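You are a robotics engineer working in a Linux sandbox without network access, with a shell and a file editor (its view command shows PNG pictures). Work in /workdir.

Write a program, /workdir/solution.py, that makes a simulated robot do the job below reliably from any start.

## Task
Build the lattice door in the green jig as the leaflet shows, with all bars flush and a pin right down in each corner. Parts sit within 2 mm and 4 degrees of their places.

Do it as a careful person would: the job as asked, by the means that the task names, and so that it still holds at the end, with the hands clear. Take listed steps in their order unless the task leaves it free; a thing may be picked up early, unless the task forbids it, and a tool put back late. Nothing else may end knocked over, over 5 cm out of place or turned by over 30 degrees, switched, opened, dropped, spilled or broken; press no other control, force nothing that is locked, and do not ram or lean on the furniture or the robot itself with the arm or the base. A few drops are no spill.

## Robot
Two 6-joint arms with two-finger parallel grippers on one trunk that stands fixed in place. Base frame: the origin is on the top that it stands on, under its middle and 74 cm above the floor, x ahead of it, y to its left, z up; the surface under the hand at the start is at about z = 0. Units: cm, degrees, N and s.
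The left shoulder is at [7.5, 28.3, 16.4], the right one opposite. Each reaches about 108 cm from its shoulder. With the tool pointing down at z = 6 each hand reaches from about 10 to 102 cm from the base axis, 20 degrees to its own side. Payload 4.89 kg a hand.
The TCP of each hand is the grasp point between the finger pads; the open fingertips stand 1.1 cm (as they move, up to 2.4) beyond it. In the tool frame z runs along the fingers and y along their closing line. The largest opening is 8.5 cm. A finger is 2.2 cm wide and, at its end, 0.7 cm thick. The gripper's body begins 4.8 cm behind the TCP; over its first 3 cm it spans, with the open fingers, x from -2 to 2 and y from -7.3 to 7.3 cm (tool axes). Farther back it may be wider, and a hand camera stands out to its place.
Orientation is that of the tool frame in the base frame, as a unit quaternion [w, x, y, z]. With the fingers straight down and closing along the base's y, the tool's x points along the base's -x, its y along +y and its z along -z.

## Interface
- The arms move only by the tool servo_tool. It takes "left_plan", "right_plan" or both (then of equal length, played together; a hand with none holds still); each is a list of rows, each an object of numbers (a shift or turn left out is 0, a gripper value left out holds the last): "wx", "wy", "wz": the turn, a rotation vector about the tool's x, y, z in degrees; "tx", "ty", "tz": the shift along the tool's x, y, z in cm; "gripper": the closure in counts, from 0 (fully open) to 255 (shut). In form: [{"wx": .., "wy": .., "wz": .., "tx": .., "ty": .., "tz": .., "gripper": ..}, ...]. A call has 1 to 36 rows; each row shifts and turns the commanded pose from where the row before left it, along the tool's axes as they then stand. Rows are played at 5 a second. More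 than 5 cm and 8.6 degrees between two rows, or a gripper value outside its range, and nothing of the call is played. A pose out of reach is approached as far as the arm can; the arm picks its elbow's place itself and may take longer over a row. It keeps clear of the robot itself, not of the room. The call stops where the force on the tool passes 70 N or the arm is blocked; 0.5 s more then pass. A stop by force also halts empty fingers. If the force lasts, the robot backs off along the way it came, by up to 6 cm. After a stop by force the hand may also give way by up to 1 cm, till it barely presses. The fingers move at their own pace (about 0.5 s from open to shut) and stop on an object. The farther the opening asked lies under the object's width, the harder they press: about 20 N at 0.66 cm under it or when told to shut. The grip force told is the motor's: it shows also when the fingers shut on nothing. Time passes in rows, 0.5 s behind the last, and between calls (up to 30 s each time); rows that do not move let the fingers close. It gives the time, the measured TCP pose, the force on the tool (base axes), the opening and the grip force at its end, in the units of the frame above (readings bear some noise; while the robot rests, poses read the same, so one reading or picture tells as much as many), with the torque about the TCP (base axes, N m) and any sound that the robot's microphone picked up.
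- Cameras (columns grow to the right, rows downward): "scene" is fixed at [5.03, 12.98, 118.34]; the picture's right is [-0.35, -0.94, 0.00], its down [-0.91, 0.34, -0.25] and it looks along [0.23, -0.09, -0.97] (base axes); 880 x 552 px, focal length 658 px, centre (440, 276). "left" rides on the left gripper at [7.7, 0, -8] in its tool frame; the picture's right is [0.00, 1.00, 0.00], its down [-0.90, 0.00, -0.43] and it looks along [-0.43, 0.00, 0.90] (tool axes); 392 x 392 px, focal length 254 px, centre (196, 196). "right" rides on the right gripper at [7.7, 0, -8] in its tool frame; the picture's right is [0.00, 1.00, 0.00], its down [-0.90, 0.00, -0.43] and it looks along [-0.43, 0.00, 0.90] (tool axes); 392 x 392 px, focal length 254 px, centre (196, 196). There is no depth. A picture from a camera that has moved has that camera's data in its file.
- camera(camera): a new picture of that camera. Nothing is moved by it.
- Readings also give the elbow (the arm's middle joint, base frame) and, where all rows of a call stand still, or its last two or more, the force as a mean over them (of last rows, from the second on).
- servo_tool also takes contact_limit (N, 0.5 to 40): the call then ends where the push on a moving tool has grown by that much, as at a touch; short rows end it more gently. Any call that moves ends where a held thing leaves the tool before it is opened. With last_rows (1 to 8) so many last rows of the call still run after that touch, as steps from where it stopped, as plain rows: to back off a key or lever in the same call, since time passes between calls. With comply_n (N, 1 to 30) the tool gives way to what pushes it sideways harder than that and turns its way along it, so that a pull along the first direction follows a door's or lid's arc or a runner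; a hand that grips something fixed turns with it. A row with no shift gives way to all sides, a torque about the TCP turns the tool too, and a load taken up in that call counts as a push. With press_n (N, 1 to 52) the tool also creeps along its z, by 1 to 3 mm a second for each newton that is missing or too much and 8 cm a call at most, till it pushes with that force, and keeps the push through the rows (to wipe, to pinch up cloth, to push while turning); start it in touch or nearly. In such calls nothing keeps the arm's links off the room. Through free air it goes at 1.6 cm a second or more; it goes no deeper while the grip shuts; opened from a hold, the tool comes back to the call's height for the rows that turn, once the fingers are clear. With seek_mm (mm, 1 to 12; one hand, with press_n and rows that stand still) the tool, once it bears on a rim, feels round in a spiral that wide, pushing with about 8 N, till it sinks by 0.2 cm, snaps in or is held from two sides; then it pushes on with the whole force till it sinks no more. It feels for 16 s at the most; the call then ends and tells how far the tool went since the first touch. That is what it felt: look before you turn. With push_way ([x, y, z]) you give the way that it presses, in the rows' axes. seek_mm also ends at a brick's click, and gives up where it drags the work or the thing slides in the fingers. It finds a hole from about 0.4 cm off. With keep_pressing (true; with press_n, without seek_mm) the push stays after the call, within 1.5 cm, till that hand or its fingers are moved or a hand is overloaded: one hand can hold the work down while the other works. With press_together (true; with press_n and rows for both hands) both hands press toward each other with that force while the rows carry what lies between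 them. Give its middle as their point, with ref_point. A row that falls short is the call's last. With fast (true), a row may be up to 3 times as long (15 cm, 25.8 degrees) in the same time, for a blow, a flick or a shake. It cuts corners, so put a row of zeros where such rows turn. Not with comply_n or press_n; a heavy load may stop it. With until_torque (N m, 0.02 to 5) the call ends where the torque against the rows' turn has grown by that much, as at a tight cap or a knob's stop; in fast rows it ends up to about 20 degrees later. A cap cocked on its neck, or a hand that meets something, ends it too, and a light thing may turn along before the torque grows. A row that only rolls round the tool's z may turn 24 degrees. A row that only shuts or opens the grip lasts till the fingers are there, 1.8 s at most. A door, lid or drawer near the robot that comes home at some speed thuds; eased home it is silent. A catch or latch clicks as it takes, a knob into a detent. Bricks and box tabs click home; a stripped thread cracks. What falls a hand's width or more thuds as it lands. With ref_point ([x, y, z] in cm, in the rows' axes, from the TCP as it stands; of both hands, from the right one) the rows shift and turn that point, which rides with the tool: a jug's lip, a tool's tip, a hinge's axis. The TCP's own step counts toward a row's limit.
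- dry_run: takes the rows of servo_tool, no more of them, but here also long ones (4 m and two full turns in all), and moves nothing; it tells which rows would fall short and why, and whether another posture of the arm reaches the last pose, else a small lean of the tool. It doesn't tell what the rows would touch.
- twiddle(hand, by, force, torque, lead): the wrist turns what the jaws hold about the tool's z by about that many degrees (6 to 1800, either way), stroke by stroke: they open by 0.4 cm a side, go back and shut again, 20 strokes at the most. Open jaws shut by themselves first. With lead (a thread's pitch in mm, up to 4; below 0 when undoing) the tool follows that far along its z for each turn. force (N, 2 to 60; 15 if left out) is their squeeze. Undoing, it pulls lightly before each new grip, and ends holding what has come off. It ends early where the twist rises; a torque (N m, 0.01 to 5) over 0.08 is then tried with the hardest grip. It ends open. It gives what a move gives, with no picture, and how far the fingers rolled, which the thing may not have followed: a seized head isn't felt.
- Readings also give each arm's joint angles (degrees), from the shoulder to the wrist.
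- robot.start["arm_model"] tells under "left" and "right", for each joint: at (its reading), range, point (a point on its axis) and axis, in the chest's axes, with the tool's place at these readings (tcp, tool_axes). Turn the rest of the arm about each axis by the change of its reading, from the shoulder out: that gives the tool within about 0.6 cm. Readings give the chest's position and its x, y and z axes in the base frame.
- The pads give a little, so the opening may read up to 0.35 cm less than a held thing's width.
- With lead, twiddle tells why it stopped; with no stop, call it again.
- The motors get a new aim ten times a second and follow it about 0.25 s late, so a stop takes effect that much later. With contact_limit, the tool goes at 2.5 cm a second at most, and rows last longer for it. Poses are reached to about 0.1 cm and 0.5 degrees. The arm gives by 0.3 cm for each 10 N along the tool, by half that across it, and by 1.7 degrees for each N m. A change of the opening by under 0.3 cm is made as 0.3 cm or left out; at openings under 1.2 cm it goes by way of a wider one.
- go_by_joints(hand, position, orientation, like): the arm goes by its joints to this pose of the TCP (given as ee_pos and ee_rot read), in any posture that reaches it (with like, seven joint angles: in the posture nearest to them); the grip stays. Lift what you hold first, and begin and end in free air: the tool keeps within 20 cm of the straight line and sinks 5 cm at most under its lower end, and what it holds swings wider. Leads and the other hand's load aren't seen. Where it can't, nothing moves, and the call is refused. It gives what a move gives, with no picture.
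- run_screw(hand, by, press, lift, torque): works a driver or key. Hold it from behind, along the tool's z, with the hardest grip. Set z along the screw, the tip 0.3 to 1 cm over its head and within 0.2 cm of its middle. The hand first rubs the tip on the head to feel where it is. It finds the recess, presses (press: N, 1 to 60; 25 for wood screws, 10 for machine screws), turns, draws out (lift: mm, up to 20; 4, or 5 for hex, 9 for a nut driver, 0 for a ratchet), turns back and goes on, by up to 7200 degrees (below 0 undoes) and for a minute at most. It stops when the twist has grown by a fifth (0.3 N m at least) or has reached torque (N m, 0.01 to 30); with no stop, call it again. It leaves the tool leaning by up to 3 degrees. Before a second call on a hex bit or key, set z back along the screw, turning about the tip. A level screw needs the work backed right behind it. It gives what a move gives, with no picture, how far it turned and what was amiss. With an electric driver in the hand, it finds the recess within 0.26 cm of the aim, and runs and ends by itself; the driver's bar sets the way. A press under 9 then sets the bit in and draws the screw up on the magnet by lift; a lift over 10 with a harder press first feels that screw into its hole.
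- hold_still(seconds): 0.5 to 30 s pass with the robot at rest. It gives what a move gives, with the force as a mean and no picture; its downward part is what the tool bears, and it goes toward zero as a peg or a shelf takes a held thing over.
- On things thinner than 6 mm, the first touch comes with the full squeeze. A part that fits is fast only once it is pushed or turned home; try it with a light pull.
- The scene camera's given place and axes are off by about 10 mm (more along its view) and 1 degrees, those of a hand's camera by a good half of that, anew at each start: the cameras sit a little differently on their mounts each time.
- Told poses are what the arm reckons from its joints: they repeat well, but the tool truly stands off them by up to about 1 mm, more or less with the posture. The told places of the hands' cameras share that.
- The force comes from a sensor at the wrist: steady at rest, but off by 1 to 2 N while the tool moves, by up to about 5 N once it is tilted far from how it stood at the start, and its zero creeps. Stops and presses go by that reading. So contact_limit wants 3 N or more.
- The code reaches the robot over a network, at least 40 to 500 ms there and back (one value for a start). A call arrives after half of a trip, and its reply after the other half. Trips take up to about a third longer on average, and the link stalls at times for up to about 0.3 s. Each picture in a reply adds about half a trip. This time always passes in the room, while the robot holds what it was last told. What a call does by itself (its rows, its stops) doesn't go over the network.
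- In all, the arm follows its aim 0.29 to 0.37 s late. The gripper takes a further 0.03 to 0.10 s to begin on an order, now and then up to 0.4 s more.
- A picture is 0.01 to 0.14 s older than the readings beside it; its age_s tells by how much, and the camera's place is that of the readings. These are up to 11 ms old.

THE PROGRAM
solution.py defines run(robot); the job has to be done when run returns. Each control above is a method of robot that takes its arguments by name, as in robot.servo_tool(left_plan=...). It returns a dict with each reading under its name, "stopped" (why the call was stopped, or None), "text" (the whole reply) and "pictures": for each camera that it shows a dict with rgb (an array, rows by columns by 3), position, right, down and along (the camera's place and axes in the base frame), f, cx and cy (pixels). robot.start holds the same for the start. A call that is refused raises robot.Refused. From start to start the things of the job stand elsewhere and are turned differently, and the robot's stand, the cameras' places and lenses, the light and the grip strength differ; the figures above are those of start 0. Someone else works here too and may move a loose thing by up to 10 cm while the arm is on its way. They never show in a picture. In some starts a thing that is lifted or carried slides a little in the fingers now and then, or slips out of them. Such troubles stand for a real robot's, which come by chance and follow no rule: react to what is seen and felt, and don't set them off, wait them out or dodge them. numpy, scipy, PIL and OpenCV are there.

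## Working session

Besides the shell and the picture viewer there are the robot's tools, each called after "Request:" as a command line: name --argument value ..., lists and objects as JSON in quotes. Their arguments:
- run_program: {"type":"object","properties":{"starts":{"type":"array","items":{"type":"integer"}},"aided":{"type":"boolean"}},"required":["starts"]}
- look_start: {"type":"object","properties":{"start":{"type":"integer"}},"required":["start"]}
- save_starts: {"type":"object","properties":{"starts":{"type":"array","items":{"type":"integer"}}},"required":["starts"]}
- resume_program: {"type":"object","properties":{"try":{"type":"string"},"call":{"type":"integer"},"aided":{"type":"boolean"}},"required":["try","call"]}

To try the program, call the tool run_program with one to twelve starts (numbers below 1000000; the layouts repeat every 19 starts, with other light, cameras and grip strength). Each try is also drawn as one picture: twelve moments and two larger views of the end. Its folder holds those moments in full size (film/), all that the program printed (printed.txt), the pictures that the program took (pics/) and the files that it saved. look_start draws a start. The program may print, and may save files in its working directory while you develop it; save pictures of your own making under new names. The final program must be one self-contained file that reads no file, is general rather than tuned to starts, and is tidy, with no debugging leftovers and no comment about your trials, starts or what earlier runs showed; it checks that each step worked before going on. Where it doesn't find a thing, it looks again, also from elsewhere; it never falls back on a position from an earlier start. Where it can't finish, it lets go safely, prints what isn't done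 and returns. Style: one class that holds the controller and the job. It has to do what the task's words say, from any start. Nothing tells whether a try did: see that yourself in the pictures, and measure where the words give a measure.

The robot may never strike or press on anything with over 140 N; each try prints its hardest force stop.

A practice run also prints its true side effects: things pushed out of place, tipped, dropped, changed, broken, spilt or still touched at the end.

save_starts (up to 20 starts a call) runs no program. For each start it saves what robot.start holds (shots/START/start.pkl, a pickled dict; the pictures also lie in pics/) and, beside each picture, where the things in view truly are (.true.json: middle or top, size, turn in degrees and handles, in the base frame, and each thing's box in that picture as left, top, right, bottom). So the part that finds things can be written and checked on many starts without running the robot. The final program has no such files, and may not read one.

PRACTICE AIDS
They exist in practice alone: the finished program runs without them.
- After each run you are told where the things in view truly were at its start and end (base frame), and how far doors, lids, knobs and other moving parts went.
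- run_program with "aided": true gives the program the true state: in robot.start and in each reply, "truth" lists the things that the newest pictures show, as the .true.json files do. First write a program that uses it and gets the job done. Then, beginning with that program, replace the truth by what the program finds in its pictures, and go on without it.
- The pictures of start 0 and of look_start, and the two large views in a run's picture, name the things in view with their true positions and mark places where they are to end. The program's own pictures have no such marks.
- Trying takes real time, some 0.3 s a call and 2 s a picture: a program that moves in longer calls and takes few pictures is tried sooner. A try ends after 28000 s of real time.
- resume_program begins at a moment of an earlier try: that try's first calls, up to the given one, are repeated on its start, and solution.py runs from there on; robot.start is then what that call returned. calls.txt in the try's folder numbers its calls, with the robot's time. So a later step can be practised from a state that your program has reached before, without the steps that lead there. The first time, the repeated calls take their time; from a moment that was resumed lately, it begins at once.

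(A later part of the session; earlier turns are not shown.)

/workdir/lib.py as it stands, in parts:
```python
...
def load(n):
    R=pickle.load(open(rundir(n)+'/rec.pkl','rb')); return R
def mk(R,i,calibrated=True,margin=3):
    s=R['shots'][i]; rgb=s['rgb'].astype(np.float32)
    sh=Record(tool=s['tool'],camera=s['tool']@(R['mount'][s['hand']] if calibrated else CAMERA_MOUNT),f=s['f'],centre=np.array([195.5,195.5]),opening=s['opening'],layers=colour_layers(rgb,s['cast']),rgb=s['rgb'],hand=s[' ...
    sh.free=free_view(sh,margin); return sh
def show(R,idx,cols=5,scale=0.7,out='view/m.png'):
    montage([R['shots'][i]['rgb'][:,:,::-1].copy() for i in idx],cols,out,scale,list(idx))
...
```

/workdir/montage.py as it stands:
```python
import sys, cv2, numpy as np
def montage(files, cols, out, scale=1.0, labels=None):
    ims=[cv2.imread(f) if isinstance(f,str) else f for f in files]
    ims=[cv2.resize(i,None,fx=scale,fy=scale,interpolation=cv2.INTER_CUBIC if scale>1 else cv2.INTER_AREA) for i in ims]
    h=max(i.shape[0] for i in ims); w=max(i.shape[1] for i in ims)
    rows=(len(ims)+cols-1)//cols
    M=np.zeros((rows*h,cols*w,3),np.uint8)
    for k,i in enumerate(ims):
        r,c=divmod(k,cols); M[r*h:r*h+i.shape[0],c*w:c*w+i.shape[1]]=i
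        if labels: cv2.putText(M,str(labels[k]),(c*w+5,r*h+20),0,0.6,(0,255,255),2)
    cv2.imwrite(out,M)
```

View /workdir/view/m.png

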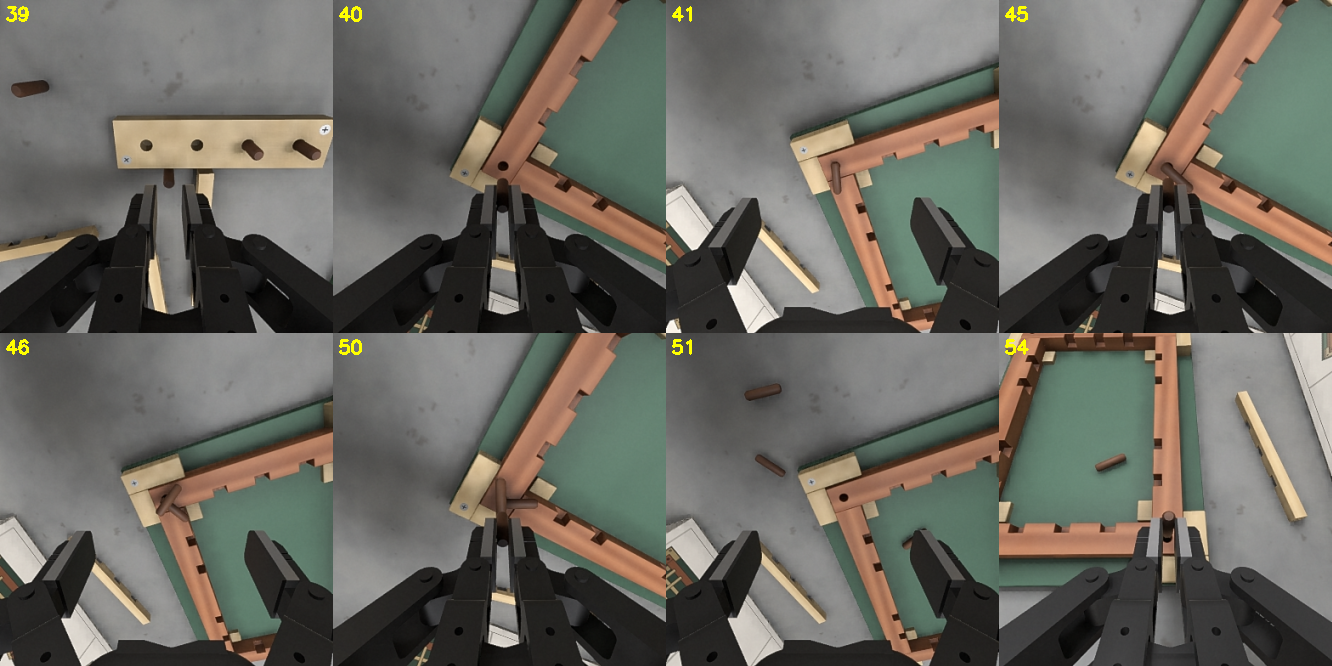

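```bash
cd /workdir; grep -v '^  #' runs/010_start1/printed.txt | cut -c1-190 | head -190
```

```text
    right table 0.00997537060372733 [35.015  9.988 -0.    -0.005  0.001 89.843] 0.8806019195779818 [0.506 0.545 0.334 0.154 0.625 0.338]
    leaflet [59.276 13.543  0.     0.     0.     6.   ]
    left table 2.3010802607581482e-05 [34.969  9.972 -0.    -0.004 -0.001 89.855] 0.9241203330964459 [-0.171 -0.274 -0.442 -0.063  0.11  -0.422]
    leaflet [59.728 13.58   0.     0.     0.     6.   ]
== prepared at call 54 (real 228 s, cpu 5 s)
    leads [(0.89, [36.4, 38.4]), (0.87, [29.2, 31.4]), (0.32, [13.0, -13.2]), (0.32, [42.4, -14.4]), (0.23, [14.2, 32.6])]
    seen [0.88, 0.86, 0.51, 0.36, 0.31, 0.28, 0.27, 0.18] [36.47  38.454  0.89   0.002  0.011 -3.423] 0.9857017810661173
    grasp 0.21261830584157582 [ 0.    0.   -1.68  0.    0.    0.  ] 0.0
    late look [-0.011  0.019 -0.016 -0.002  0.    -0.015] 0.8410913408562172
    at grasp [-0.05  -0.021  0.013 -0.01  -0.355 -0.001]
    seen [0.75, 0.63, 0.56, 0.35, 0.27, 0.16, 0.11] [29.341 31.578  0.894  0.001 -0.01  -4.526] 0.7634723311508841
    grasp 4.865609666038273 [ 3.505  0.    -1.857  0.    12.     0.   ] 0.06666666666666667
    late look [-0.073 -0.038  0.005  0.005 -0.002  0.041] 0.6215278672586481
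    at grasp [ 0.024 -0.041 -0.031  0.094 -0.276  0.25 ]
    in hand [-0.029 -0.039 -0.001 -0.    -0.004  0.247] [-0.035 -0.038 -0.1    0.     0.29   0.255] [0.84 0.89]
    over [ 0.021  0.005  0.019 -0.039 -0.042 -0.011]
    down [-0.032 -0.064  0.724  0.025  0.038 -0.181] 0
    wiggled [ 0.019 -0.058  0.194 -0.136 -0.284 -0.164]
    wiggled [ 0.014 -0.128 -0.036 -0.12  -0.123 -0.003]
    top -0.005545302608714664
== done stile at call 78 (real 408 s, cpu 13 s)
    seen [0.41, 0.14] [  14.203  -20.547    0.9   -115.78  -137.819   -0.003] 0.6843020474749307
    propped [  14.14   -20.552    0.936  134.164 -113.712   -5.901] 0.5633911683903549
    seen [0.48] [ 50.207 -14.664   0.897 179.99   -1.878   0.01 ] 0.8337400140472099
    leaflet [59.23  13.527  0.     0.     0.     6.   ]
    leaflet [59.276 13.543  0.     0.     0.     6.   ]
    leads [(0.64, [25.8, 14.6]), (0.31, [13.6, -17.0]), (0.3, [42.4, -14.4])]
    seen [0.84, 0.4, 0.32, 0.15, 0.14] [ 26.152  15.629   1.3    84.297 -37.247 -37.247] 0.55405894419065
    propped [ 26.205  14.524   3.911   0.457   1.586 132.241] 0.8691286119852182
    grasp 1.2015788518432378 [  -0.     -0.     -1.68   -0.     -0.   -180.  ] 0.0
    late look [-0.004  0.028 -0.015  0.005 -0.006  0.02 ] 0.7019014889269761
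    at grasp [ 0.038  0.043 -0.095  0.13   0.291  0.166]
    in hand [-0.025  0.075  0.001 -0.001  0.003  0.126] [-0.031  0.073  0.032 -0.002  0.483  0.18 ] [0.86 0.86]
    over [-0.01  -0.082 -0.035 -0.084 -0.269 -0.123]
    down [-0.048  0.02   0.127 -0.004  0.945  0.201] 0
    wiggled [-0.063  0.04  -0.064 -0.004  0.459  0.201]
    top 0.009663609746085378
== done stile at call 154 (real 766 s, cpu 28 s)
    leads [(0.94, [13.4, -15.6]), (0.91, [45.2, -14.6])]
    seen [0.94, 0.34, 0.25] [ 13.453 -15.548   0.896  -0.002   0.005  99.436] 0.9707038956447511
    grasp 0.4604362676091973 [ 0.    0.   -1.68  0.    0.    0.  ] 0.0
    late look [-0.005 -0.016 -0.006  0.002  0.006  0.092] 0.8891419354559265
    at grasp [-0.026  0.035 -0.039 -0.231 -0.111 -0.127]
    seen [0.95, 0.39, 0.1] [ 16.218 -14.168   0.901  -0.002   0.001  98.329] 0.8092520797410886
    grasp 0.45164993671318276 [ 0.    0.   -1.68  0.    0.    0.  ] 0.0
    late look [-0.016 -0.039  0.004  0.003 -0.009  0.054] 0.8850877983966562
    at grasp [ 0.002 -0.001 -0.015  0.003  0.007 -0.054]
    in hand [ 0.025 -0.058 -0.002  0.003 -0.002 -0.107] [ 0.03  -0.053 -0.04   0.001 -0.586  0.1  ] [0.78 0.87]
    over [ 0.04  -0.017  0.022 -0.23   0.102 -0.18 ]
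    down [-0.046 -0.024 -0.008 -0.116  0.331 -0.065] 0
    top 0.00920340794904817
== done rail at call 176 (real 920 s, cpu 35 s)
    seen [0.94, 0.35, 0.28] [ 45.192 -14.5     0.894  -0.     -0.002  -1.218] 0.9499649099052222
    grasp 0.17979331356057865 [ 0.    0.   -1.68  0.    0.    0.  ] 0.0
    late look [-0.002 -0.01  -0.006  0.001 -0.016  0.009] 0.9514314367228607
    at grasp [-0.061  0.001 -0.021  0.002  0.133  0.052]
    in hand [-0.006 -0.046 -0.001  0.003  0.    -0.045] [ 0.065 -0.056 -0.126  0.001 -0.366 -0.215] [0.76 0.87]
    over [ 0.068 -0.034  0.043  0.003  0.076 -0.288]
    down [ 0.029 -0.048 -0.027 -0.109 -0.268  0.171] 0
    top 0.020715807871709124
== done rail at call 190 (real 1024 s, cpu 37 s)
    leads [(1.0, [63.4, 28.7]), (1.0, [64.8, -1.4]), (0.93, [64.7, 1.2]), (0.85, [64.8, 19.0]), (0.53, [28.1, -32.0]), (0.51, [24.0, -19.2]), (0.5, [30.0, -11.1]), (0.49, [64.6, 16.1]), (0.4
    seen [ 28.061 -32.02    1.534] [-0.     0.001  1.   ] 0.8330059538819586
    grasp 1.4840252365760307 [-0.478 -0.128 -2.778 -1.571 11.931 14.945] 0.0
    late look [ 0.008 -0.022 -0.008 -0.115 -0.089  0.   ] 0.9472436240011894
    at grasp [ 0.029  0.    -0.081  0.217  0.155 -0.196]
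    in hand [ 0.002  0.023 -0.096  0.022 -0.001  0.   ] [ 0.175  0.589 -0.096 -0.319  0.103  0.   ] [0.45 0.47]
    over [-0.015  0.013  0.027 -0.361 -0.229 -0.229]
    down [ 0.09   0.008 -0.083  0.155 -0.367  0.331] 0
    top 0.019050049256937207
== done pin at call 206 (real 1144 s, cpu 42 s)
    seen [ 24.031 -19.257   1.91 ] [-0.    -0.001  1.   ] 0.7014318099550939
    grasp 0.29118690706445505 [ -0.    -0.    -2.83  -0.     0.   -15.  ] 0.0
    late look [-0.012  0.01  -0.009  0.038 -0.01   0.   ] 0.7400723562388419
    at grasp [-0.03  -0.009  0.001 -0.404  0.084 -0.174]
    in hand [-0.001  0.012  0.003  0.016  0.001  0.   ] [-0.536 -0.214 -0.877 -1.613  3.265  0.004] [0.18 0.35]
    over [-0.011 -0.097  0.092 -0.274 -0.103 -0.288]
    down [ 0.028  0.02   0.801  0.178 -0.057  0.342] 0
    wiggled [-0.337 -0.184 -1.038  0.083  0.072  0.235]
    top -0.32680511251753863
    seen [ 30.03  -11.044   1.524] [-0.002 -0.001  1.   ] 0.9717947084180735
    grasp 0.2066743007532035 [ -0.    -0.    -2.83  -0.     0.   -30.  ] 0.0
    late look [ 0.037  0.001 -0.001  0.086 -0.058  0.   ] 0.6635940484219679
    at grasp [-0.03   0.029 -0.027 -0.318 -0.242  0.093]
    in hand [ 0.014 -0.008  0.211 -0.012 -0.009 -0.   ] [-0.271  0.537  0.197 -0.204 -0.591  0.   ] [0.34 0.33]
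    over [ 0.294  0.099  0.773 -0.008 -0.706  0.184]
    down [ 0.089  0.008  1.083 -0.084 -0.138  0.185] 0.08684665350474452
    wiggled [ 0.139 -0.142  1.073  0.054  0.574 -0.537]
    wiggled [-0.053 -0.205  1.073 -0.026  0.334 -2.282]
    wiggled [-0.769 -0.265  1.093 -0.487 -0.536 -3.37 ]
    top -0.020416433136532852
== done pin at call 242 (real 1673 s, cpu 45 s)
    seen [ 24.121 -23.03    1.905] [-0.118  0.141  0.983] 0.8065662596805917
    grasp 0.27894316426238225 [ -0.     0.    -2.83   0.     0.   105.  ] 0.0
    late look [-0.005  0.001  0.004  0.04  -0.021 -0.   ] 0.33043023390766746
    seen [ 23.986 -22.826   1.893] [0. 0. 1.] 0.6995742779603085
    grasp 0.35200723295049985 [ -0.    -0.    -2.83  -0.     0.   -15.  ] 0.0
    late look [ 0.002 -0.003 -0.008 -0.034  0.007  0.   ] 0.7129396816465822
    at grasp [ 0.022 -0.05   0.006  0.192 -0.116 -0.06 ]
    in hand [ 0.014  0.002  0.277  0.002 -0.011  0.   ] [ 0.017 -0.004  0.283  0.135 -0.157 -0.001] [0.23 0.23]
    over [-0.082  0.011  0.063 -0.107  0.343  0.185]
    down [ 0.029  0.013  0.163  0.061 -0.141  0.185] 0.18497666657407752
    top -0.03002015795238222
== done pin at call 265 (real 1799 s, cpu 47 s)
    leaflet [59.381 12.549  0.     0.     0.     6.   ]
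    leaflet [59.335 12.533  0.     0.     0.     6.   ]
    leads [(1.0, [63.4, 28.7]), (1.0, [64.7, -1.2]), (1.0, [64.7, 1.1]), (0.85, [17.8, -7.4]), (0.83, [64.9, 19.0]), (0.48, [63.6, 16.4]), (0.44, [63.8, 20.7])]
    seen [16.814 -7.408  0.368] [-0.998  0.061  0.024] 0.9744035605645034
    leaflet [59.335 12.533  0.     0.     0.     6.   ]
    leaflet [59.276 13.543  0.     0.     0.     6.   ]
    leads [(0.94, [64.9, -5.1]), (0.85, [16.2, -7.3]), (0.85, [17.7, -7.4]), (0.73, [62.9, 29.4]), (0.72, [64.5, 19.7]), (0.55, [64.3, 16.6]), (0.39, [63.6, 21.2])]
    seen [16.88  -7.405  0.361] [-0.998  0.041  0.038] 0.9435423291651597
    grasp 39.39947886098159 [   2.269    0.      -1.893   73.213    0.    -164.438] 0.0
    late look [-0.037 -0.003  0.003 -0.005  0.022  0.   ] 0.8824689113500492
    at grasp [ 0.063 -0.074  0.009 -0.05  -0.058 -0.14 ]
    in hand [ 0.004  0.019  0.076 -0.018  0.001 -0.   ] [ 0.061 -0.032  0.043 -2.638 -1.855 -0.001] [0.35 0.53]
    over [ 0.055  0.091 -0.009 -0.226 -0.065 -0.205]
    down [ 0.026 -0.028  0.765 -0.243 -0.181 -0.094] 0.760500793709824
    top -0.04023593617511967
== done pin at call 362 (real 2177 s, cpu 54 s)
    leads [(0.43, [20.4, 59.8]), (0.28, [32.6, 48.2]), (0.15, [9.6, 67.6]), (0.13, [10.2, 65.6]), (0.13, [68.4, 70.6]), (0.12, [12.0, 67.4]), (0.12, [69.6, 70.4]), (0.12, [66.8, 70.8]), (0.1
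    seen [0.39, 0.37] [ 20.331  59.747   0.596  54.303 171.611  -0.002] 0.9976748868196577
    seen [0.68, 0.47, 0.41, 0.28, 0.26, 0.18, 0.16, 0.14] [  32.606   48.241    0.595   -0.004    0.001 -175.729] 0.9848273151903718
    grasp 0.33482056314407826 [  -0.     -0.     -1.98   -0.     -0.   -180.  ] 0.0
    late look [ 0.002 -0.001 -0.012 -0.001 -0.013  0.009] 0.967182208047415
    at grasp [ 0.047 -0.039  0.103  0.121 -0.125 -0.076]
    in hand [ 0.065  0.044 -0.001  0.     0.002 -0.008] [ 0.01   0.046 -0.035 -0.     0.956 -0.027] [0.93 0.94]
    over [ 0.038  0.    -0.058 -0.078 -0.044 -0.025]
    down [ 0.008 -0.01   0.012 -0.078 -0.044  0.056] 0
    top -0.020090693792626624
== done long bar at call 409 (real 2330 s, cpu 63 s)
    leaflet [59.23  13.527  0.     0.     0.     6.   ]
    leaflet [59.276 13.543  0.     0.     0.     6.   ]
    leads [(0.49, [20.4, 59.8]), (0.22, [9.6, 67.6]), (0.16, [41.8, 43.6]), (0.13, [68.4, 70.6]), (0.12, [67.2, 70.8]), (0.11, [69.6, 70.4]), (0.11, [8.0, 67.2]), (0.11, [10.0, 68.8]), (0.1,
    seen [0.3] [ 20.337  59.718   0.596  33.949 107.189 107.186] 0.9166564040462353
    grasp 234.4474180005285 [  1.399   0.     -2.172   0.    -36.      0.   ] 0.3
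    seen [0.51, 0.26] [ 20.316  59.606   0.596   0.002   0.003 -35.081] 0.9885900938538454
    grasp 3.7027798489080284 [   0.968    0.      -2.222   37.424    0.    -176.067] 0.0
    late look [-0.038  0.061  0.001  0.     0.016  0.218] 0.6960581786179143
    at grasp [ 0.108  0.037  0.013 -0.148 -0.104  0.087]
    in hand [-0.021  0.05  -0.001  0.001  0.002  0.022] [ 0.001  0.05  -0.063  0.001  0.154  0.015] [0.94 0.95]
    over [ 0.012  0.022  0.036  0.1   -0.027  0.105]
    down [-0.019  0.017 -0.014  0.308 -0.01  -0.099] 0
    top -0.021790503951577556
== done long bar at call 451 (real 2580 s, cpu 73 s)
    leaflet [59.23  13.527  0.     0.     0.     6.   ]
    leaflet [59.381 12.549  0.     0.     0.     6.   ]
    leads [(0.13, [67.8, 70.8]), (0.12, [69.2, 70.6]), (0.11, [66.6, 71.0]), (0.1, [70.4, 70.4])]
    leaflet [59.276 13.543  0.     0.     0.     6.   ]
    leaflet [59.23  13.527  0.     0.     0.     6.   ]
    leads [(0.14, [69.0, 70.6]), (0.13, [67.6, 70.6]), (0.12, [78.4, 55.4]), (0.11, [70.4, 70.0]), (0.11, [78.6, 56.6]), (0.11, [40.6, 43.6]), (0.1, [66.4, 70.8])]
Traceback (most recent call last):
  File "solution.py", line 1210, in run
    experiment(job)
    ~~~~~~~~~~^^^^^
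  File "solution.py", line 1221, in experiment
    job.install(shape, place)
    ~~~~~~~~~~~^^^^^^^^^^^^^^
  File "solution.py", line 1144, in install
    raise RuntimeError(f'no {shape.name} could be found and seated')
RuntimeError: no long bar could be found and seated
Traceback (most recent call last):
  File "solution.py", line 1210, in run
    experiment(job)
    ~~~~~~~~~~^^^^^
  File "solution.py", line 1221, in experiment
    job.install(shape, place)
    ~~~~~~~~~~~^^^^^^^^^^^^^^
  File "solution.py", line 1144, in install
    raise RuntimeError(f'no {shape.name} could be found and seated')
RuntimeError: no long bar could be found and seated

real 2788.417227745056 calls 497
```

```bash
cd /workdir; sed -n '/prepared at/,/done stile at call 154/p' runs/010_start1/printed.txt | cut -c1-330 | grep -v 'shot [0-9]' | head -52;  grep -n 'STOPPED' runs/010_start1/printed.txt | grep -v contact_limit | cut -c1-500
```

```text
== prepared at call 54 (real 228 s, cpu 5 s)
    leads [(0.89, [36.4, 38.4]), (0.87, [29.2, 31.4]), (0.32, [13.0, -13.2]), (0.32, [42.4, -14.4]), (0.23, [14.2, 32.6])]
  #55 l[7]  t=89 p=[38.31, 38.24, 17.66] F=[-0.5, 2.1, -0.6] T=[-0.27, -0.02, 0.1] w=8.52/0.0  
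    seen [0.88, 0.86, 0.51, 0.36, 0.31, 0.28, 0.27, 0.18] [36.47  38.454  0.89   0.002  0.011 -3.423] 0.9857017810661173
  #57 dry every row is in reach
    grasp 0.21261830584157582 [ 0.    0.   -1.68  0.    0.    0.  ] 0.0
  #58 l[3]  t=92 p=[36.44, 38.46, 7.19] F=[0.4, 0.9, 0.0] T=[-0.12, 0.04, 0.02] w=3.32/0.0  
    late look [-0.011  0.019 -0.016 -0.002  0.    -0.015] 0.8410913408562172
  #60 l[5] {'contact_limit': 6} t=95 p=[36.51, 38.45, 2.54] F=[-0.1, 0.6, 0.7] T=[-0.1, -0.04, 0.01] w=3.32/0.1  
    at grasp [-0.05  -0.021  0.013 -0.01  -0.355 -0.001]
  #61 l[1]  t=96 p=[36.51, 38.45, 2.55] F=[-0.09, 0.65, 1.04] T=[-0.07, -0.16, 0.02] w=2.6/37.8  
  #62 l[15]  t=99 p=[31.23, 23.82, 7.95] F=[0.4, 0.3, -0.5] T=[-0.05, 0.06, 0.0] w=0.0/28.1 STOPPED stopped in row 10 (left hand): the held thing left the tool; the commanded pose is now the measured one stopped in row 10 (left hand): the held thing left the tool; the commanded pose is now the measured one
  #63 l[4]  t=101 p=[32.6, 25.11, 22.99] F=[-0.4, 0.2, -2.1] T=[-0.11, 0.02, 0.05] w=8.48/0.1  
    seen [0.75, 0.63, 0.56, 0.35, 0.27, 0.16, 0.11] [29.341 31.578  0.894  0.001 -0.01  -4.526] 0.7634723311508841
  #65 dry every row is in reach
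    grasp 4.865609666038273 [ 3.505  0.    -1.857  0.    12.     0.   ] 0.06666666666666667
  #66 l[7]  t=105 p=[26.74, 31.75, 7.37] F=[0.1, 0.4, -0.6] T=[-0.04, 0.03, 0.03] w=3.28/0.0  
    late look [-0.073 -0.038  0.005  0.005 -0.002  0.041] 0.6215278672586481
  #68 l[6] {'contact_limit': 6} t=108 p=[25.75, 31.78, 2.79] F=[-0.6, 0.9, 0.4] T=[-0.12, -0.1, 0.05] w=3.28/0.0  
    at grasp [ 0.024 -0.041 -0.031  0.094 -0.276  0.25 ]
  #69 l[1]  t=109 p=[25.75, 31.78, 2.79] F=[-0.84, 0.58, 0.38] T=[-0.17, -0.08, 0.05] w=2.6/38.1  
  #70 l[15]  t=113 p=[26.41, 6.54, 8.07] F=[0.9, 0.2, -2.4] T=[-0.16, 0.1, -0.01] w=2.6/37.9  
    in hand [-0.029 -0.039 -0.001 -0.    -0.004  0.247] [-0.035 -0.038 -0.1    0.     0.29   0.255] [0.84 0.89]
  #72 l[2]  t=115 p=[26.2, 6.52, 6.11] F=[0.8, 0.2, -2.0] T=[-0.14, 0.1, 0.0] w=2.6/37.6  
    over [ 0.021  0.005  0.019 -0.039 -0.042 -0.011]
  #73 l[7] {'contact_limit': 7} t=117 p=[26.26, 6.47, 4.72] F=[-0.2, -0.1, -1.1] T=[0.1, -0.04, 0.05] w=2.6/38.1 STOPPED stopped in row 7 (left hand): the force on the tool changed by as much as was asked; the commanded pose now lies on the row's line, as far along as the tool got stopped in row 7 (left hand): the force on the t
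    down [-0.032 -0.064  0.724  0.025  0.038 -0.181] 0
  #74 l[13] {'press_n': 7} t=120 p=[26.25, 6.51, 4.17] F=[2.1, 1.9, -0.5] T=[0.14, 0.08, -0.02] w=2.6/37.8  
    wiggled [ 0.019 -0.058  0.194 -0.136 -0.284 -0.164]
  #75 l[13] {'press_n': 7} t=124 p=[26.33, 6.51, 3.95] F=[1.3, 4.0, 4.7] T=[0.0, -0.01, 0.01] w=2.6/38.0  
    wiggled [ 0.014 -0.128 -0.036 -0.12  -0.123 -0.003]
  #76 l[4]  t=126 p=[26.22, 6.48, 5.9] F=[1.0, -0.2, -2.1] T=[-0.04, 0.1, -0.02] w=0.0/28.7  
  #77 l[2] {'contact_limit': 10} t=128 p=[26.31, 9.36, 5.82] F=[0.4, -0.9, -1.7] T=[0.07, 0.02, 0.0] w=0.0/28.0  
  #78 l[5] {'press_n': 10} t=130 p=[26.3, 9.36, 5.55] F=[-1.43, 0.56, 8.19] T=[0.11, 0.14, -0.02] w=0.0/27.9  
    top -0.005545302608714664
== done stile at call 78 (real 408 s, cpu 13 s)
  #79 l[16]  t=134 p=[14.74, -13.8, 17.24] F=[0.1, 2.1, -0.2] T=[-0.25, 0.05, 0.11] w=8.52/0.2  
    seen [0.41, 0.14] [  14.203  -20.547    0.9   -115.78  -137.819   -0.003] 0.6843020474749307
  #81 l[11]  t=138 p=[12.91, -11.55, 17.77] F=[0.6, -0.4, -1.5] T=[-0.01, 0.05, -0.01] w=8.52/0.1  
    propped [  14.14   -20.552    0.936  134.164 -113.712   -5.901] 0.5633911683903549
  #83 l[11]  t=144 p=[44.32, -14.52, 17.56] F=[-1.5, 1.6, -1.9] T=[-0.2, -0.12, 0.08] w=8.52/0.1  
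    seen [0.48] [ 50.207 -14.664   0.897 179.99   -1.878   0.01 ] 0.8337400140472099
  #85 dry left hand would fall short: row 9, 10, 11, 12, 13, 14, 15, 16, 17, 18, 19, 20, 21, 22, 23, 24, 25, 26, 27, 28, 29 (row 9: the arm would meet the robot's body; short by 3.0 cm and 7.0 degrees; another posture of the arm reaches the last pose)
  #86 dry left hand would fall short: row 13, 14, 15, 16, 17, 18, 19, 20, 21, 22, 23, 24, 25, 26, 27, 28, 29, 30, 31, 32, 33, 34, 35, 36 (row 13: the arm would meet the robot's body; short by 0.7 cm and 2.0 degrees; another posture of the arm reaches the last pose)
  #87 dry left hand would fall short: row 9, 10, 11, 12, 13, 14, 15, 16, 17, 18, 19, 20, 21, 22, 23, 24, 25, 26, 27, 28, 29 (row 9: the arm would meet the robot's body; short by 1.9 cm and 4.0 degrees; another posture of the arm reaches the last pose)
  #88 dry left hand would fall short: row 13, 14, 15, 16, 17, 18, 19, 20, 21, 22, 23, 24, 25, 26, 27, 28, 29, 30, 31, 32, 33, 34, 35, 36 (row 13: the arm would meet the robot's body; short by 0.9 cm and 3.0 degrees; another posture of the arm reaches the last pose)
  #89 dry left hand would fall short: row 10, 11, 12, 13, 14, 15, 16, 17, 18, 19, 20, 21, 22, 23, 24, 25, 26, 27, 28, 29 (row 10: the arm would meet the robot's body; short by 2.8 cm and 6.0 degrees; another posture of the arm reaches the last pose)
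  #90 dry left hand would fall short: row 13, 14, 15, 16, 17, 18, 19, 20, 21, 22, 23, 24, 25, 26, 27, 28, 29, 30, 31, 32, 33, 34, 35, 36 (row 13: the arm would meet the robot's body; short by 1.1 cm and 3.0 degrees; another posture of the arm reaches the last pose)
  #91 dry left hand would fall short: row 10, 11, 12, 13, 14, 15, 16, 17, 18, 19, 20, 21, 22, 23, 24, 25, 26, 27, 28, 29 (row 10: the arm would meet the robot's body; short by 2.3 cm and 5.0 degrees; another posture of the arm reaches the last pose)
  #92 dry left hand would fall short: row 13, 14, 15, 16, 17, 18, 19, 20, 21, 22, 23, 24, 25, 26, 27, 28, 29, 30, 31, 32, 33, 34, 35, 36 (row 13: the arm would meet the robot's body; short by 1.4 cm and 4.0 degrees; another posture of the arm reaches the last pose)
  #93 dry left hand would fall short: row 10, 11, 12, 13, 14, 15, 16, 17, 18, 19, 20, 21, 22, 23, 24, 25, 26, 27, 28, 29 (row 10: the arm would meet the robot's body; short by 1.7 cm and 4.0 degrees; another posture of the arm reaches the last pose)
  #94 dry left hand would fall short: row 13, 14, 15, 16, 17, 18, 19, 20, 21, 22, 23, 24, 25, 26, 27, 28, 29, 30, 31, 32, 33, 34, 35, 36 (row 13: the arm would meet the robot's body; short by 1.7 cm and 5.0 degrees; another posture of the arm reaches the last pose)
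72:  #62 l[15]  t=99 p=[31.23, 23.82, 7.95] F=[0.4, 0.3, -0.5] T=[-0.05, 0.06, 0.0] w=0.0/28.1 STOPPED stopped in row 10 (left hand): the held thing left the tool; the commanded pose is now the measured one stopped in row 10 (left hand): the held thing left the tool; the commanded pose is now the measured one
205:  #162 r[14]  t=244 p=[20.73, -11.59, 7.99] F=[-0.4, 0.2, 0.1] T=[-0.05, -0.06, 0.03] w=0.0/30.6 STOPPED stopped in row 7 (right hand): the held thing left the tool; the commanded pose is now the measured one stopped in row 7 (right hand): the held thing left the tool; the commanded pose is now the measured one
298:  #220 r[4] {'press_n': 10, 'seek_mm': 4.2} t=351 p=[26.33, -3.74, 5.5] F=[-0.19, -0.16, 6.93] T=[-0.05, 0.01, 0.01] w=0.77/38.1 STOPPED stopped in row 4 (right hand): it sank and bears again, or is held from two sides; the commanded pose is now the measured one the right tool went since the first touch: [-0.22, -0.35, -1.83] / stopped in row 4 (right hand): it sank and bears again, or is held from two sides; the commanded pose is now the measured one
573:  #437 l[12]  t=676 p=[37.58, 66.16, 4.17] F=[-0.7, 3.1, 0.5] T=[-0.02, 0.07, 0.38] w=1.51/0.1 STOPPED stopped in row 12 (left hand): the force on the tool passed its limit at 84 N (the readings are from after the stop); the commanded pose is now the measured one stops so far: 1, the hardest at 84 N / stopped in row 12 (left hand): the force on the tool passed its limit at 84 N (the readings are from after the stop); the commanded pose is now the measured one
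```

```bash
cd /workdir; python - <<'E'
exec(open('lib.py').read())
R=load((10,1))
show(R,list(range(23,31)),4,0.85)
E
```

```text
(no output)
```

View /workdir/view/m.png

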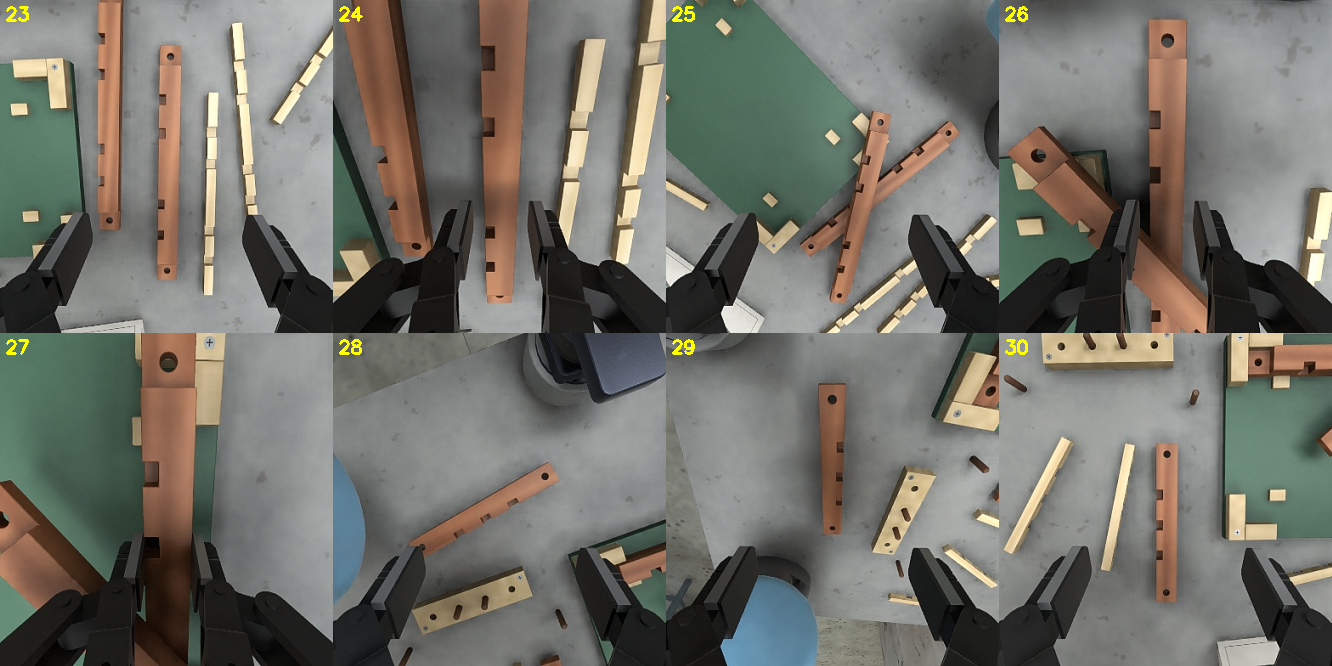

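```bash
cd /workdir; grep -v '^  #' runs/010_start2/printed.txt | cut -c1-170 | grep -v 'at grasp\|over \[\|late look' | head -90; grep -n 'STOPPED' runs/010_start2/printed.txt | grep -v contact_limit | cut -c1-330
```

```text
    right table 0.010014754129388903 [29.995  0.015 -0.    -0.001  0.003 90.013] 0.8952938992959831 [-0.333  0.33  -0.609  0.397  0.113 -0.332]
    leaflet [53.856  4.361  0.     0.     0.    -4.   ]
    left table 0.029971698025494264 [30.01   0.013  0.    -0.004  0.    90.01 ] 0.9121418477369273 [ 0.152 -0.083  0.961 -0.291  0.219  0.415]
    leaflet [53.872  4.359  0.     0.     0.    -4.   ]
== prepared at call 54 (real 212 s, cpu 5 s)
    leads [(0.89, [36.0, 29.0]), (0.88, [23.2, 20.8]), (0.41, [9.2, 4.6]), (0.3, [34.6, -21.6])]
    seen [0.88, 0.63, 0.34, 0.32, 0.32, 0.26, 0.13] [35.937 29.113  0.898 -0.002  0.006 -0.377] 0.9622140652523163
    grasp 0.03455743476229601 [ 0.    0.   -1.68  0.    0.    0.  ] 0.0
    in hand [-0.031  0.002  0.001 -0.001 -0.001  0.122] [ 0.037 -0.008 -0.076 -0.002 -0.474  0.228] [0.78 0.84]
    down [-0.038  0.025 -0.006  0.083  0.363  0.112] 0
    top -0.019584000366843046
== done stile at call 68 (real 302 s, cpu 11 s)
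    seen [0.88, 0.53, 0.33, 0.3, 0.26, 0.25] [23.341 21.087  0.892  0.     0.005 10.787] 0.9663689659635831
    grasp 0.29006035275230246 [ 0.    0.   -1.68  0.    0.    0.  ] 0.0
    in hand [-0.034 -0.001  0.    -0.002 -0.005 -0.093] [-0.013  0.003 -0.047 -0.001 -0.615 -0.136] [0.88 0.89]
    down [ 0.016  0.029 -0.007 -0.004  0.019 -0.266] 0
    top -0.0005322028846741489
== done stile at call 82 (real 388 s, cpu 13 s)
    leads [(0.91, [9.0, 1.8]), (0.9, [32.8, -21.6])]
    seen [0.95] [  8.825   1.856   0.897  -0.002  -0.003 -92.625] 0.9582039870203805
    grasp 3.6127014109339135 [  4.495   0.     -1.857   0.    -12.      0.   ] 0.0
    in hand [-0.023 -0.007  0.    -0.003 -0.007  0.019] [ 0.04  -0.008 -0.025  0.001 -0.083  0.02 ] [0.9  0.92]
    down [-0.017  0.015  0.089 -0.006 -0.389  0.009] 0
    top 0.009825872186647544
== done rail at call 96 (real 514 s, cpu 19 s)
    seen [0.95, 0.39, 0.2] [ 32.818 -21.567   0.894  -0.001   0.002  -2.089] 0.9893229324370623
    grasp 0.15673800708653077 [ 0.    0.   -1.68  0.    0.    0.  ] 0.0
    in hand [-0.02   0.023 -0.    -0.002 -0.002 -0.001] [ 0.039  0.025 -0.061  0.    -0.804 -0.171] [0.85 0.92]
    down [-0.047  0.008 -0.007 -0.342 -0.132  0.33 ] 0
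    top -0.019440821524158824
== done rail at call 111 (real 627 s, cpu 20 s)
    leads [(0.85, [60.6, 8.2]), (0.71, [33.7, -37.6]), (0.7, [19.0, -29.2]), (0.69, [4.4, -7.6]), (0.65, [58.5, 8.0]), (0.64, [59.7, 20.8]), (0.61, [60.0, -0.9]), (0.6, [
    seen [ 33.708 -37.515   1.574] [-0.001  0.     1.   ] 0.8813160809343334
    grasp 0.297475752486523 [-0.    0.   -2.83  0.    0.   30.  ] 0.0
    in hand [ 0.008 -0.001  0.146 -0.001 -0.007 -0.   ] [ 0.029  0.017  0.002 -2.189 -2.289 -0.   ] [0.28 0.4 ]
    down [-0.02  -0.025 -0.033  0.196  0.07  -0.183] 0
    top -0.02917045133316787
== done pin at call 127 (real 792 s, cpu 29 s)
    seen [ 19.014 -29.19    1.879] [-0.001 -0.     1.   ] 0.7651069701124406
    grasp 2.48885941514562 [ -0.247   0.429  -2.778  12.558  -7.251 119.485] 0.0
    in hand [ 0.011  0.009 -0.34   0.009 -0.01  -0.   ] [ 0.104  0.191  0.102  7.164 -3.73  -0.038] [0.36 0.4 ]
    down [ 0.033 -0.029 -0.116 -0.033  0.116  0.059] 0
    top -0.05761049245328831
== done pin at call 147 (real 888 s, cpu 30 s)
    seen [ 4.273 -7.604  1.512] [ 0.    -0.001  1.   ] 0.8732485335889376
    grasp 1.6700178626107869 [ -0.     -0.495  -2.778  -9.422  -9.422 -89.641] 0.0
    in hand [-0.003  0.008  0.217  0.007  0.001  0.   ] [-0.02   0.028  0.191  0.517 -0.248 -0.   ] [0.38 0.41]
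    down [ 0.002 -0.027  0.218 -0.308 -0.113 -0.093] 0.29829271232594445
    top -0.050311961141411565
== done pin at call 163 (real 992 s, cpu 31 s)
    seen [ 19.001 -32.788   1.902] [-0.     0.001  1.   ] 0.8993555548630714
    grasp 3.3025121054016107 [ -0.251   0.935  -2.624  21.95  -16.843 103.267] 0.0
    in hand [-0.005 -0.005  0.184 -0.005  0.002  0.   ] [-0.027 -0.129  0.051 -1.977  1.155  0.001] [0.64 0.81]
    down [ 0.065 -0.061  0.258  0.096  0.005  0.1  ] 0.3008557871248225
    top -0.048455642290432976
== done pin at call 181 (real 1085 s, cpu 33 s)
    leads [(0.71, [52.0, 77.4]), (0.58, [33.2, 77.2]), (0.4, [31.4, 49.0]), (0.39, [19.2, 77.2]), (0.34, [65.2, 77.2]), (0.21, [65.4, 78.4]), (0.2, [16.2, 78.4]), (0.2, [
    seen [0.79, 0.72, 0.58, 0.42, 0.27, 0.19, 0.18, 0.16] [ 44.313  67.131   0.6    -0.246 179.999  -0.002] 0.5519133314267194
    propped [ 47.008  69.551   6.37    0.568 150.389  96.473] 0.6491128529709349
    grasp 140.21677140480818 [  -1.399   -0.      -2.172  -55.623   -0.    -171.19 ] 0.0
    seen [0.55, 0.55, 0.49, 0.41, 0.41, 0.34, 0.2, 0.19, 0.14] [  40.388   78.051    0.6   -180.       0.      -0.   ] 0.7818490903973075
    seen [0.85, 0.74, 0.6, 0.44, 0.28, 0.2, 0.18, 0.16] [ 25.75   67.093   0.601  -0.176 179.999  -0.007] 0.6151948282959143
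    propped [ 28.756  69.563   6.382   0.748 149.323  97.401] 0.6448423670843263
    grasp 134.688450577609 [  -1.399   -0.      -2.172  -55.623   -0.    -171.19 ] 0.0
    seen [0.66, 0.56, 0.44, 0.4, 0.35, 0.22, 0.12] [  28.72    78.017    0.6   -180.      -0.073    0.   ] 0.7519897362639816
    seen [0.7, 0.5, 0.44, 0.25, 0.22, 0.19, 0.13, 0.12, 0.1] [ 31.511  49.001   0.595   0.001  -0.002 -11.437] 0.9946616644029894
    grasp 0.5598970785796555 [ 0.    0.   -1.98  0.    0.    0.  ] 0.0
    in hand [-0.01   0.004  0.001  0.    -0.007 -0.073] [-0.019  0.006  0.002  0.002 -0.421 -0.053] [0.94 0.98]
    down [-0.06   0.042 -0.004  0.241  0.045  0.24 ] 0
    top -0.00997035676572633
== done long bar at call 296 (real 1356 s, cpu 50 s)
    seen [0.8, 0.73, 0.56, 0.38, 0.27, 0.19, 0.17, 0.15] [ 11.148  67.085   0.601 179.997   0.38    0.003] 0.6057594558958533
    propped [  14.151   69.901    6.551 -151.575    0.101    0.14 ] 0.6102403885102696
    seen [0.87, 0.47, 0.31, 0.31, 0.31, 0.29, 0.27, 0.24, 0.23, 0.2] [  63.273   67.082    0.6     -0.441 -179.996    0.003] 0.5619606613780608
    propped [  62.04    69.554    6.39  -114.622   -0.023   -0.077] 0.614215150939001
    grasp 134.22154812062934 [  1.399   0.     -2.172   0.    -36.      0.   ] 0.0
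    seen [0.56, 0.4, 0.26, 0.2, 0.19, 0.18, 0.17, 0.17, 0.17, 0.15] [ 55.884  78.033   0.6   180.      0.141   0.001] 0.8394918632053858
    leaflet [53.671  4.189  0.     0.     0.    -2.   ]
    leaflet [53.856  4.361  0.     0.     0.    -4.   ]
    leads [(0.42, [49.2, 77.0]), (0.4, [78.6, 36.6]), (0.37, [76.4, 36.6]), (0.35, [62.6, 77.0]), (0.3, [35.8, 77.0]), (0.24, [76.4, 49.8]), (0.21, [22.6, 76.6]), (0.2, [
    seen [0.79, 0.7, 0.56, 0.38, 0.25, 0.18, 0.17] [ 42.746  67.107   0.601 179.994  -0.006  -0.001] 0.6260531079437287
    propped [  44.644   69.454    6.403 -114.739    0.456   -1.739] 0.6564263077784478
    grasp 140.96297361757988 [  1.399   0.     -2.172   0.    -36.      0.   ] 0.0
    seen [0.58, 0.57, 0.34] [  40.258   78.016    0.6   -180.      -0.348    0.   ] 0.8114500190047795
    seen [0.49, 0.45, 0.34, 0.32, 0.3, 0.27, 0.25, 0.22, 0.17, 0.17] [  76.155   31.8      0.6    127.247 -127.312    0.   ] 0.9009009009009009
    seen [0.51, 0.44, 0.43, 0.38, 0.32, 0.32, 0.26, 0.23, 0.23, 0.22] [ 77.251  33.674   0.6     0.004  -0.004 -90.099] 0.5749663570700533
    propped [77.281 36.054  9.462 12.219 12.221 89.404] 0.4814748434499534
    seen [0.88, 0.47, 0.28, 0.23, 0.21, 0.2, 0.18, 0.17, 0.13] [  57.627   67.096    0.601   -0.148 -179.998    0.009] 0.6282472597891264
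    propped [ 58.681  69.162   6.668  -0.509 -89.911 155.831] 0.6538410707032168
    grasp 0.5304129225857954 [  -0.     -0.     -1.98   -0.     -0.   -180.  ] 0.0
282:  #198 l[16]  t=319 p=[36.74, 78.99, 3.94] F=[-3.1, 2.1, -0.8] T=[-0.2, -0.41, 0.1] w=1.89/0.1 STOPPED stopped in row 13 (left hand): the force on the tool passed its limit at 70 N (the readings are from after the stop); the commanded pose is now the measured one stops so far: 1, the hardest at 70 N / stopped in row 13 (left
338:  #250 l[16]  t=340 p=[18.21, 80.04, 4.04] F=[-3.9, 0.6, 0.6] T=[-0.15, -0.29, 0.29] w=1.39/0.0 STOPPED stopped in row 13 (left hand): the force on the tool passed its limit at 85 N (the readings are from after the stop); the commanded pose is now the measured one stops so far: 2, the hardest at 85 N / stopped in row 13 (lef
439:  #336 l[15]  t=402 p=[51.71, 78.84, 3.92] F=[-3.4, 1.8, -1.4] T=[-0.22, -0.43, 0.13] w=1.92/0.0 STOPPED stopped in row 12 (left hand): the force on the tool passed its limit at 70 N (the readings are from after the stop); the commanded pose is now the measured one stops so far: 3, the hardest at 85 N / stopped in row 12 (le
520:  #410 l[16]  t=463 p=[34.48, 78.77, 3.84] F=[-3.1, 1.7, -0.7] T=[-0.18, -0.34, 0.1] w=1.89/0.1 STOPPED stopped in row 12 (left hand): the force on the tool passed its limit at 70 N (the readings are from after the stop); the commanded pose is now the measured one stops so far: 4, the hardest at 85 N / stopped in row 12 (lef
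```

```bash
cd /workdir; grep -v '^  #' runs/010_start3/printed.txt | cut -c1-170 | grep -v 'at grasp\|over \[\|late look' | head -70; grep -n 'STOPPED' runs/010_start3/printed.txt | grep -v contact_limit | cut -c1-230
```

```text
    right table 0.01934501357862195 [34.973  0.004 -0.    -0.001 -0.002 90.064] 0.909281198835911 [ 0.323  0.438 -0.736  0.057 -0.461 -0.471]
    leaflet [59.973  2.004  0.     0.     0.     0.   ]
    left table 0.0893474410138888 [35.011 -0.007  0.    -0.004 -0.002 90.103] 0.9001431559870081 [ 0.012  0.075  0.57  -0.103  0.18  -0.281]
    leaflet [60.011  1.993  0.     0.     0.     0.   ]
== prepared at call 54 (real 240 s, cpu 5 s)
    leads [(0.89, [39.2, 27.4]), (0.86, [40.6, 21.4]), (0.43, [55.8, -26.4]), (0.32, [37.8, -21.2])]
    seen [0.91, 0.87, 0.33, 0.33, 0.33, 0.29] [39.384 27.398  0.889  0.002  0.011  0.303] 0.9653014789758887
    grasp 0.05389303227275039 [ 0.    0.   -1.68  0.    0.    0.  ] 0.0
    in hand [ 0.02   0.018 -0.001  0.    -0.003 -0.099] [ 0.056  0.008 -0.072 -0.002 -0.687  0.016] [0.72 0.9 ]
    down [ 0.02  -0.037 -0.061  0.164 -0.445  0.074] 0
    top -0.010352558150882984
== done stile at call 68 (real 333 s, cpu 11 s)
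    seen [0.89, 0.33, 0.32] [40.774 21.399  0.894  0.    -0.006  4.202] 0.9812764068854782
    grasp 0.14701926791080017 [ 0.    0.   -1.68  0.    0.    0.  ] 0.0
    in hand [-0.016  0.021 -0.002  0.001 -0.002 -0.053] [ 0.011  0.019 -0.072 -0.003 -0.603 -0.036] [0.82 0.93]
    down [ 0.039  0.028  0.016 -0.007 -0.258 -0.058] 0
    top -0.003228972637530525
== done stile at call 82 (real 426 s, cpu 13 s)
    leads [(0.95, [42.4, -21.2]), (0.92, [50.8, -26.2]), (0.2, [60.8, -26.4])]
    seen [0.93, 0.77, 0.37, 0.26, 0.25, 0.25, 0.24, 0.11] [ 42.492 -21.299   0.899   0.     -0.006   0.921] 0.9745335083247887
    grasp 0.3940740002601491 [ 0.    0.   -1.68  0.    0.    0.  ] 0.0
    in hand [ 0.015  0.023 -0.001 -0.002 -0.003 -0.017] [ 0.027  0.023 -0.001 -0.003 -0.593 -0.059] [0.86 0.91]
    down [-0.009  0.062 -0.008  0.225  0.306  0.109] 0
    top 0.00034685851050042515
== done rail at call 96 (real 559 s, cpu 18 s)
    seen [0.93, 0.23, 0.21] [ 50.874 -26.285   0.896  -0.013   0.001 178.342] 0.9683818580930846
    grasp 0.3729998013357332 [  -0.     -0.     -1.68   -0.     -0.   -180.  ] 0.0
    in hand [-0.002 -0.018 -0.002 -0.001  0.006  0.208] [-0.024 -0.018 -0.035 -0.001  0.437  0.242] [0.88 0.91]
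    down [ 0.068 -0.041 -0.035 -0.001 -0.42   0.105] 0
    top -0.029043465806929625
== done rail at call 110 (real 692 s, cpu 20 s)
    leads [(1.0, [67.4, 6.3]), (0.87, [24.2, -41.8]), (0.85, [63.4, -17.0]), (0.84, [9.1, -11.2]), (0.75, [15.9, -19.5]), (0.71, [24.0, -25.5]), (0.64, [66.8, -2.8]), (0.
    seen [ 24.312 -41.703   1.538] [-0.  0.  1.] 0.9444587337956936
    grasp 2.5120482780115063 [  -0.495   -0.      -2.778  -18.815   -0.    -179.014] 0.0
    in hand [-0.007 -0.007  0.161 -0.006  0.007  0.   ] [-0.065  0.003  0.025 -0.28   2.545 -0.   ] [0.51 0.65]
    down [ 0.015 -0.068 -0.032  0.018  0.245  0.037] 0.028214219166340815
    top -0.0020355306990733624
== done pin at call 130 (real 916 s, cpu 30 s)
    seen [  9.09  -11.165   1.529] [-0. -0.  1.] 0.9216811387380368
    grasp 0.28796508530159814 [ -0.    -0.    -2.83  -0.     0.   -60.  ] 0.0
    in hand [-0.     0.001  0.03  -0.     0.002 -0.   ] [-0.378 -0.464 -0.992 -4.278 -0.413  0.005] [0.17 0.4 ]
    down [0.014 0.047 0.721 0.097 0.329 0.005] 0
    wiggled [-0.284 -0.332 -1.14  -0.39   0.001  0.104]
    top -0.4104466957111672
    seen [ 15.964 -19.513   1.589] [-0.001 -0.001  1.   ] 0.899510336543123
    grasp 0.8506531820263465 [ -0.    -0.    -2.83  -0.     0.   -30.  ] 0.0
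    in hand [ 0.005  0.009  0.177  0.007 -0.004 -0.   ] [-0.258 -0.096 -0.333 -0.293 -0.436  0.001] [0.18 0.54]
    down [ 0.124  0.131  2.748  0.087 -0.427  0.315] 0
    wiggled [0.436 0.087 2.681 0.02  0.267 0.317]
    wiggled [ 0.583  0.532  1.409 -0.277 -0.404 -0.045]
    wiggled [ 1.359  0.172  1.307  0.093 -0.898 -0.048]
    top 1.7610402548054909
    seen [ 24.007 -25.58    1.916] [-0.     0.001  1.   ] 0.7990850608430047
    grasp 0.6518223659758765 [-0.    0.   -2.83  0.    0.    0.  ] 0.0
    in hand [ 0.002 -0.004  0.022  0.003 -0.006  0.   ] [-0.202  0.076 -0.356  0.981 -0.426  0.   ] [0.28 0.4 ]
    down [ 0.186 -0.062  2.678  0.058 -0.336 -0.047] 0
    wiggled [ 0.095 -0.041  2.63   0.036  0.017 -1.105]
    wiggled [ 0.545 -0.289  2.59   0.177  0.106 -0.161]
    wiggled [ 0.821 -0.692  1.318 -0.887 -0.32  -0.158]
    top 1.7720504440452078
    leaflet [59.973  2.004  0.     0.     0.     0.   ]
    leaflet [60.011  1.993  0.     0.     0.     0.   ]
    leads [(1.0, [65.7, 5.6]), (0.99, [66.2, 7.8]), (0.62, [66.2, 14.8]), (0.58, [26.8, -17.0]), (0.55, [65.1, 18.6])]
    leaflet [60.011  1.993  0.     0.     0.     0.   ]
    leaflet [59.973  2.004  0.     0.     0.     0.   ]
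    leads [(1.0, [66.1, -8.1]), (0.94, [65.5, -2.6]), (0.93, [67.0, -1.3]), (0.77, [65.0, 5.2]), (0.74, [67.1, -15.3]), (0.71, [26.8, -17.2]), (0.65, [65.8, 15.5]), (0.61
Traceback (most recent call last):
  File "solution.py", line 1210, in run
    experiment(job)
    ~~~~~~~~~~^^^^^
204:  #144 r[4] {'press_n': 10, 'seek_mm': 4.2} t=285 p=[26.36, -13.86, 5.52] F=[-0.26, -0.98, 7.12] T=[0.05, 0.0, 0.01] w=0.76/44.6 STOPPED stopped in row 4 (right hand): it sank and bears again, or is held from two sides; the co
232:  #162 r[4] {'press_n': 10, 'seek_mm': 5.0} t=344 p=[27.09, -13.1, 7.35] F=[-0.18, -0.6, 7.86] T=[0.03, -0.01, 0.0] w=0.76/44.8 STOPPED stopped in row 4 (right hand): it sank and bears again, or is held from two sides; the com
266:  #184 r[4] {'press_n': 10, 'seek_mm': 6.0} t=432 p=[27.55, -13.74, 7.36] F=[-0.61, -0.18, 7.57] T=[0.03, -0.08, 0.01] w=0.76/44.7 STOPPED stopped in row 4 (right hand): it sank and bears again, or is held from two sides; the 
```

```bash
cd /workdir; python - <<'E'
exec(open('lib.py').read())
ims=[]
for st in (0,1,2,3):
    R=load((10,st))
    for i in (21,22):
        sh=mk(R,i)
        ims.append(sh.rgb[:,:,::-1].copy()); ims.append(cv2.cvtColor(np.uint8(sh.layers['wood']*255),cv2.COLOR_GRAY2BGR))
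    print(st,sh.hand,R['shots'][21]['cast'])
montage(ims,4,'view/m.png',0.8,list(range(16)))
E
```

```text
0 left [-0.016  0.008]
1 left [-0.017  0.013]
2 left [-0.036  0.006]
3 left [-0.031  0.032]
```

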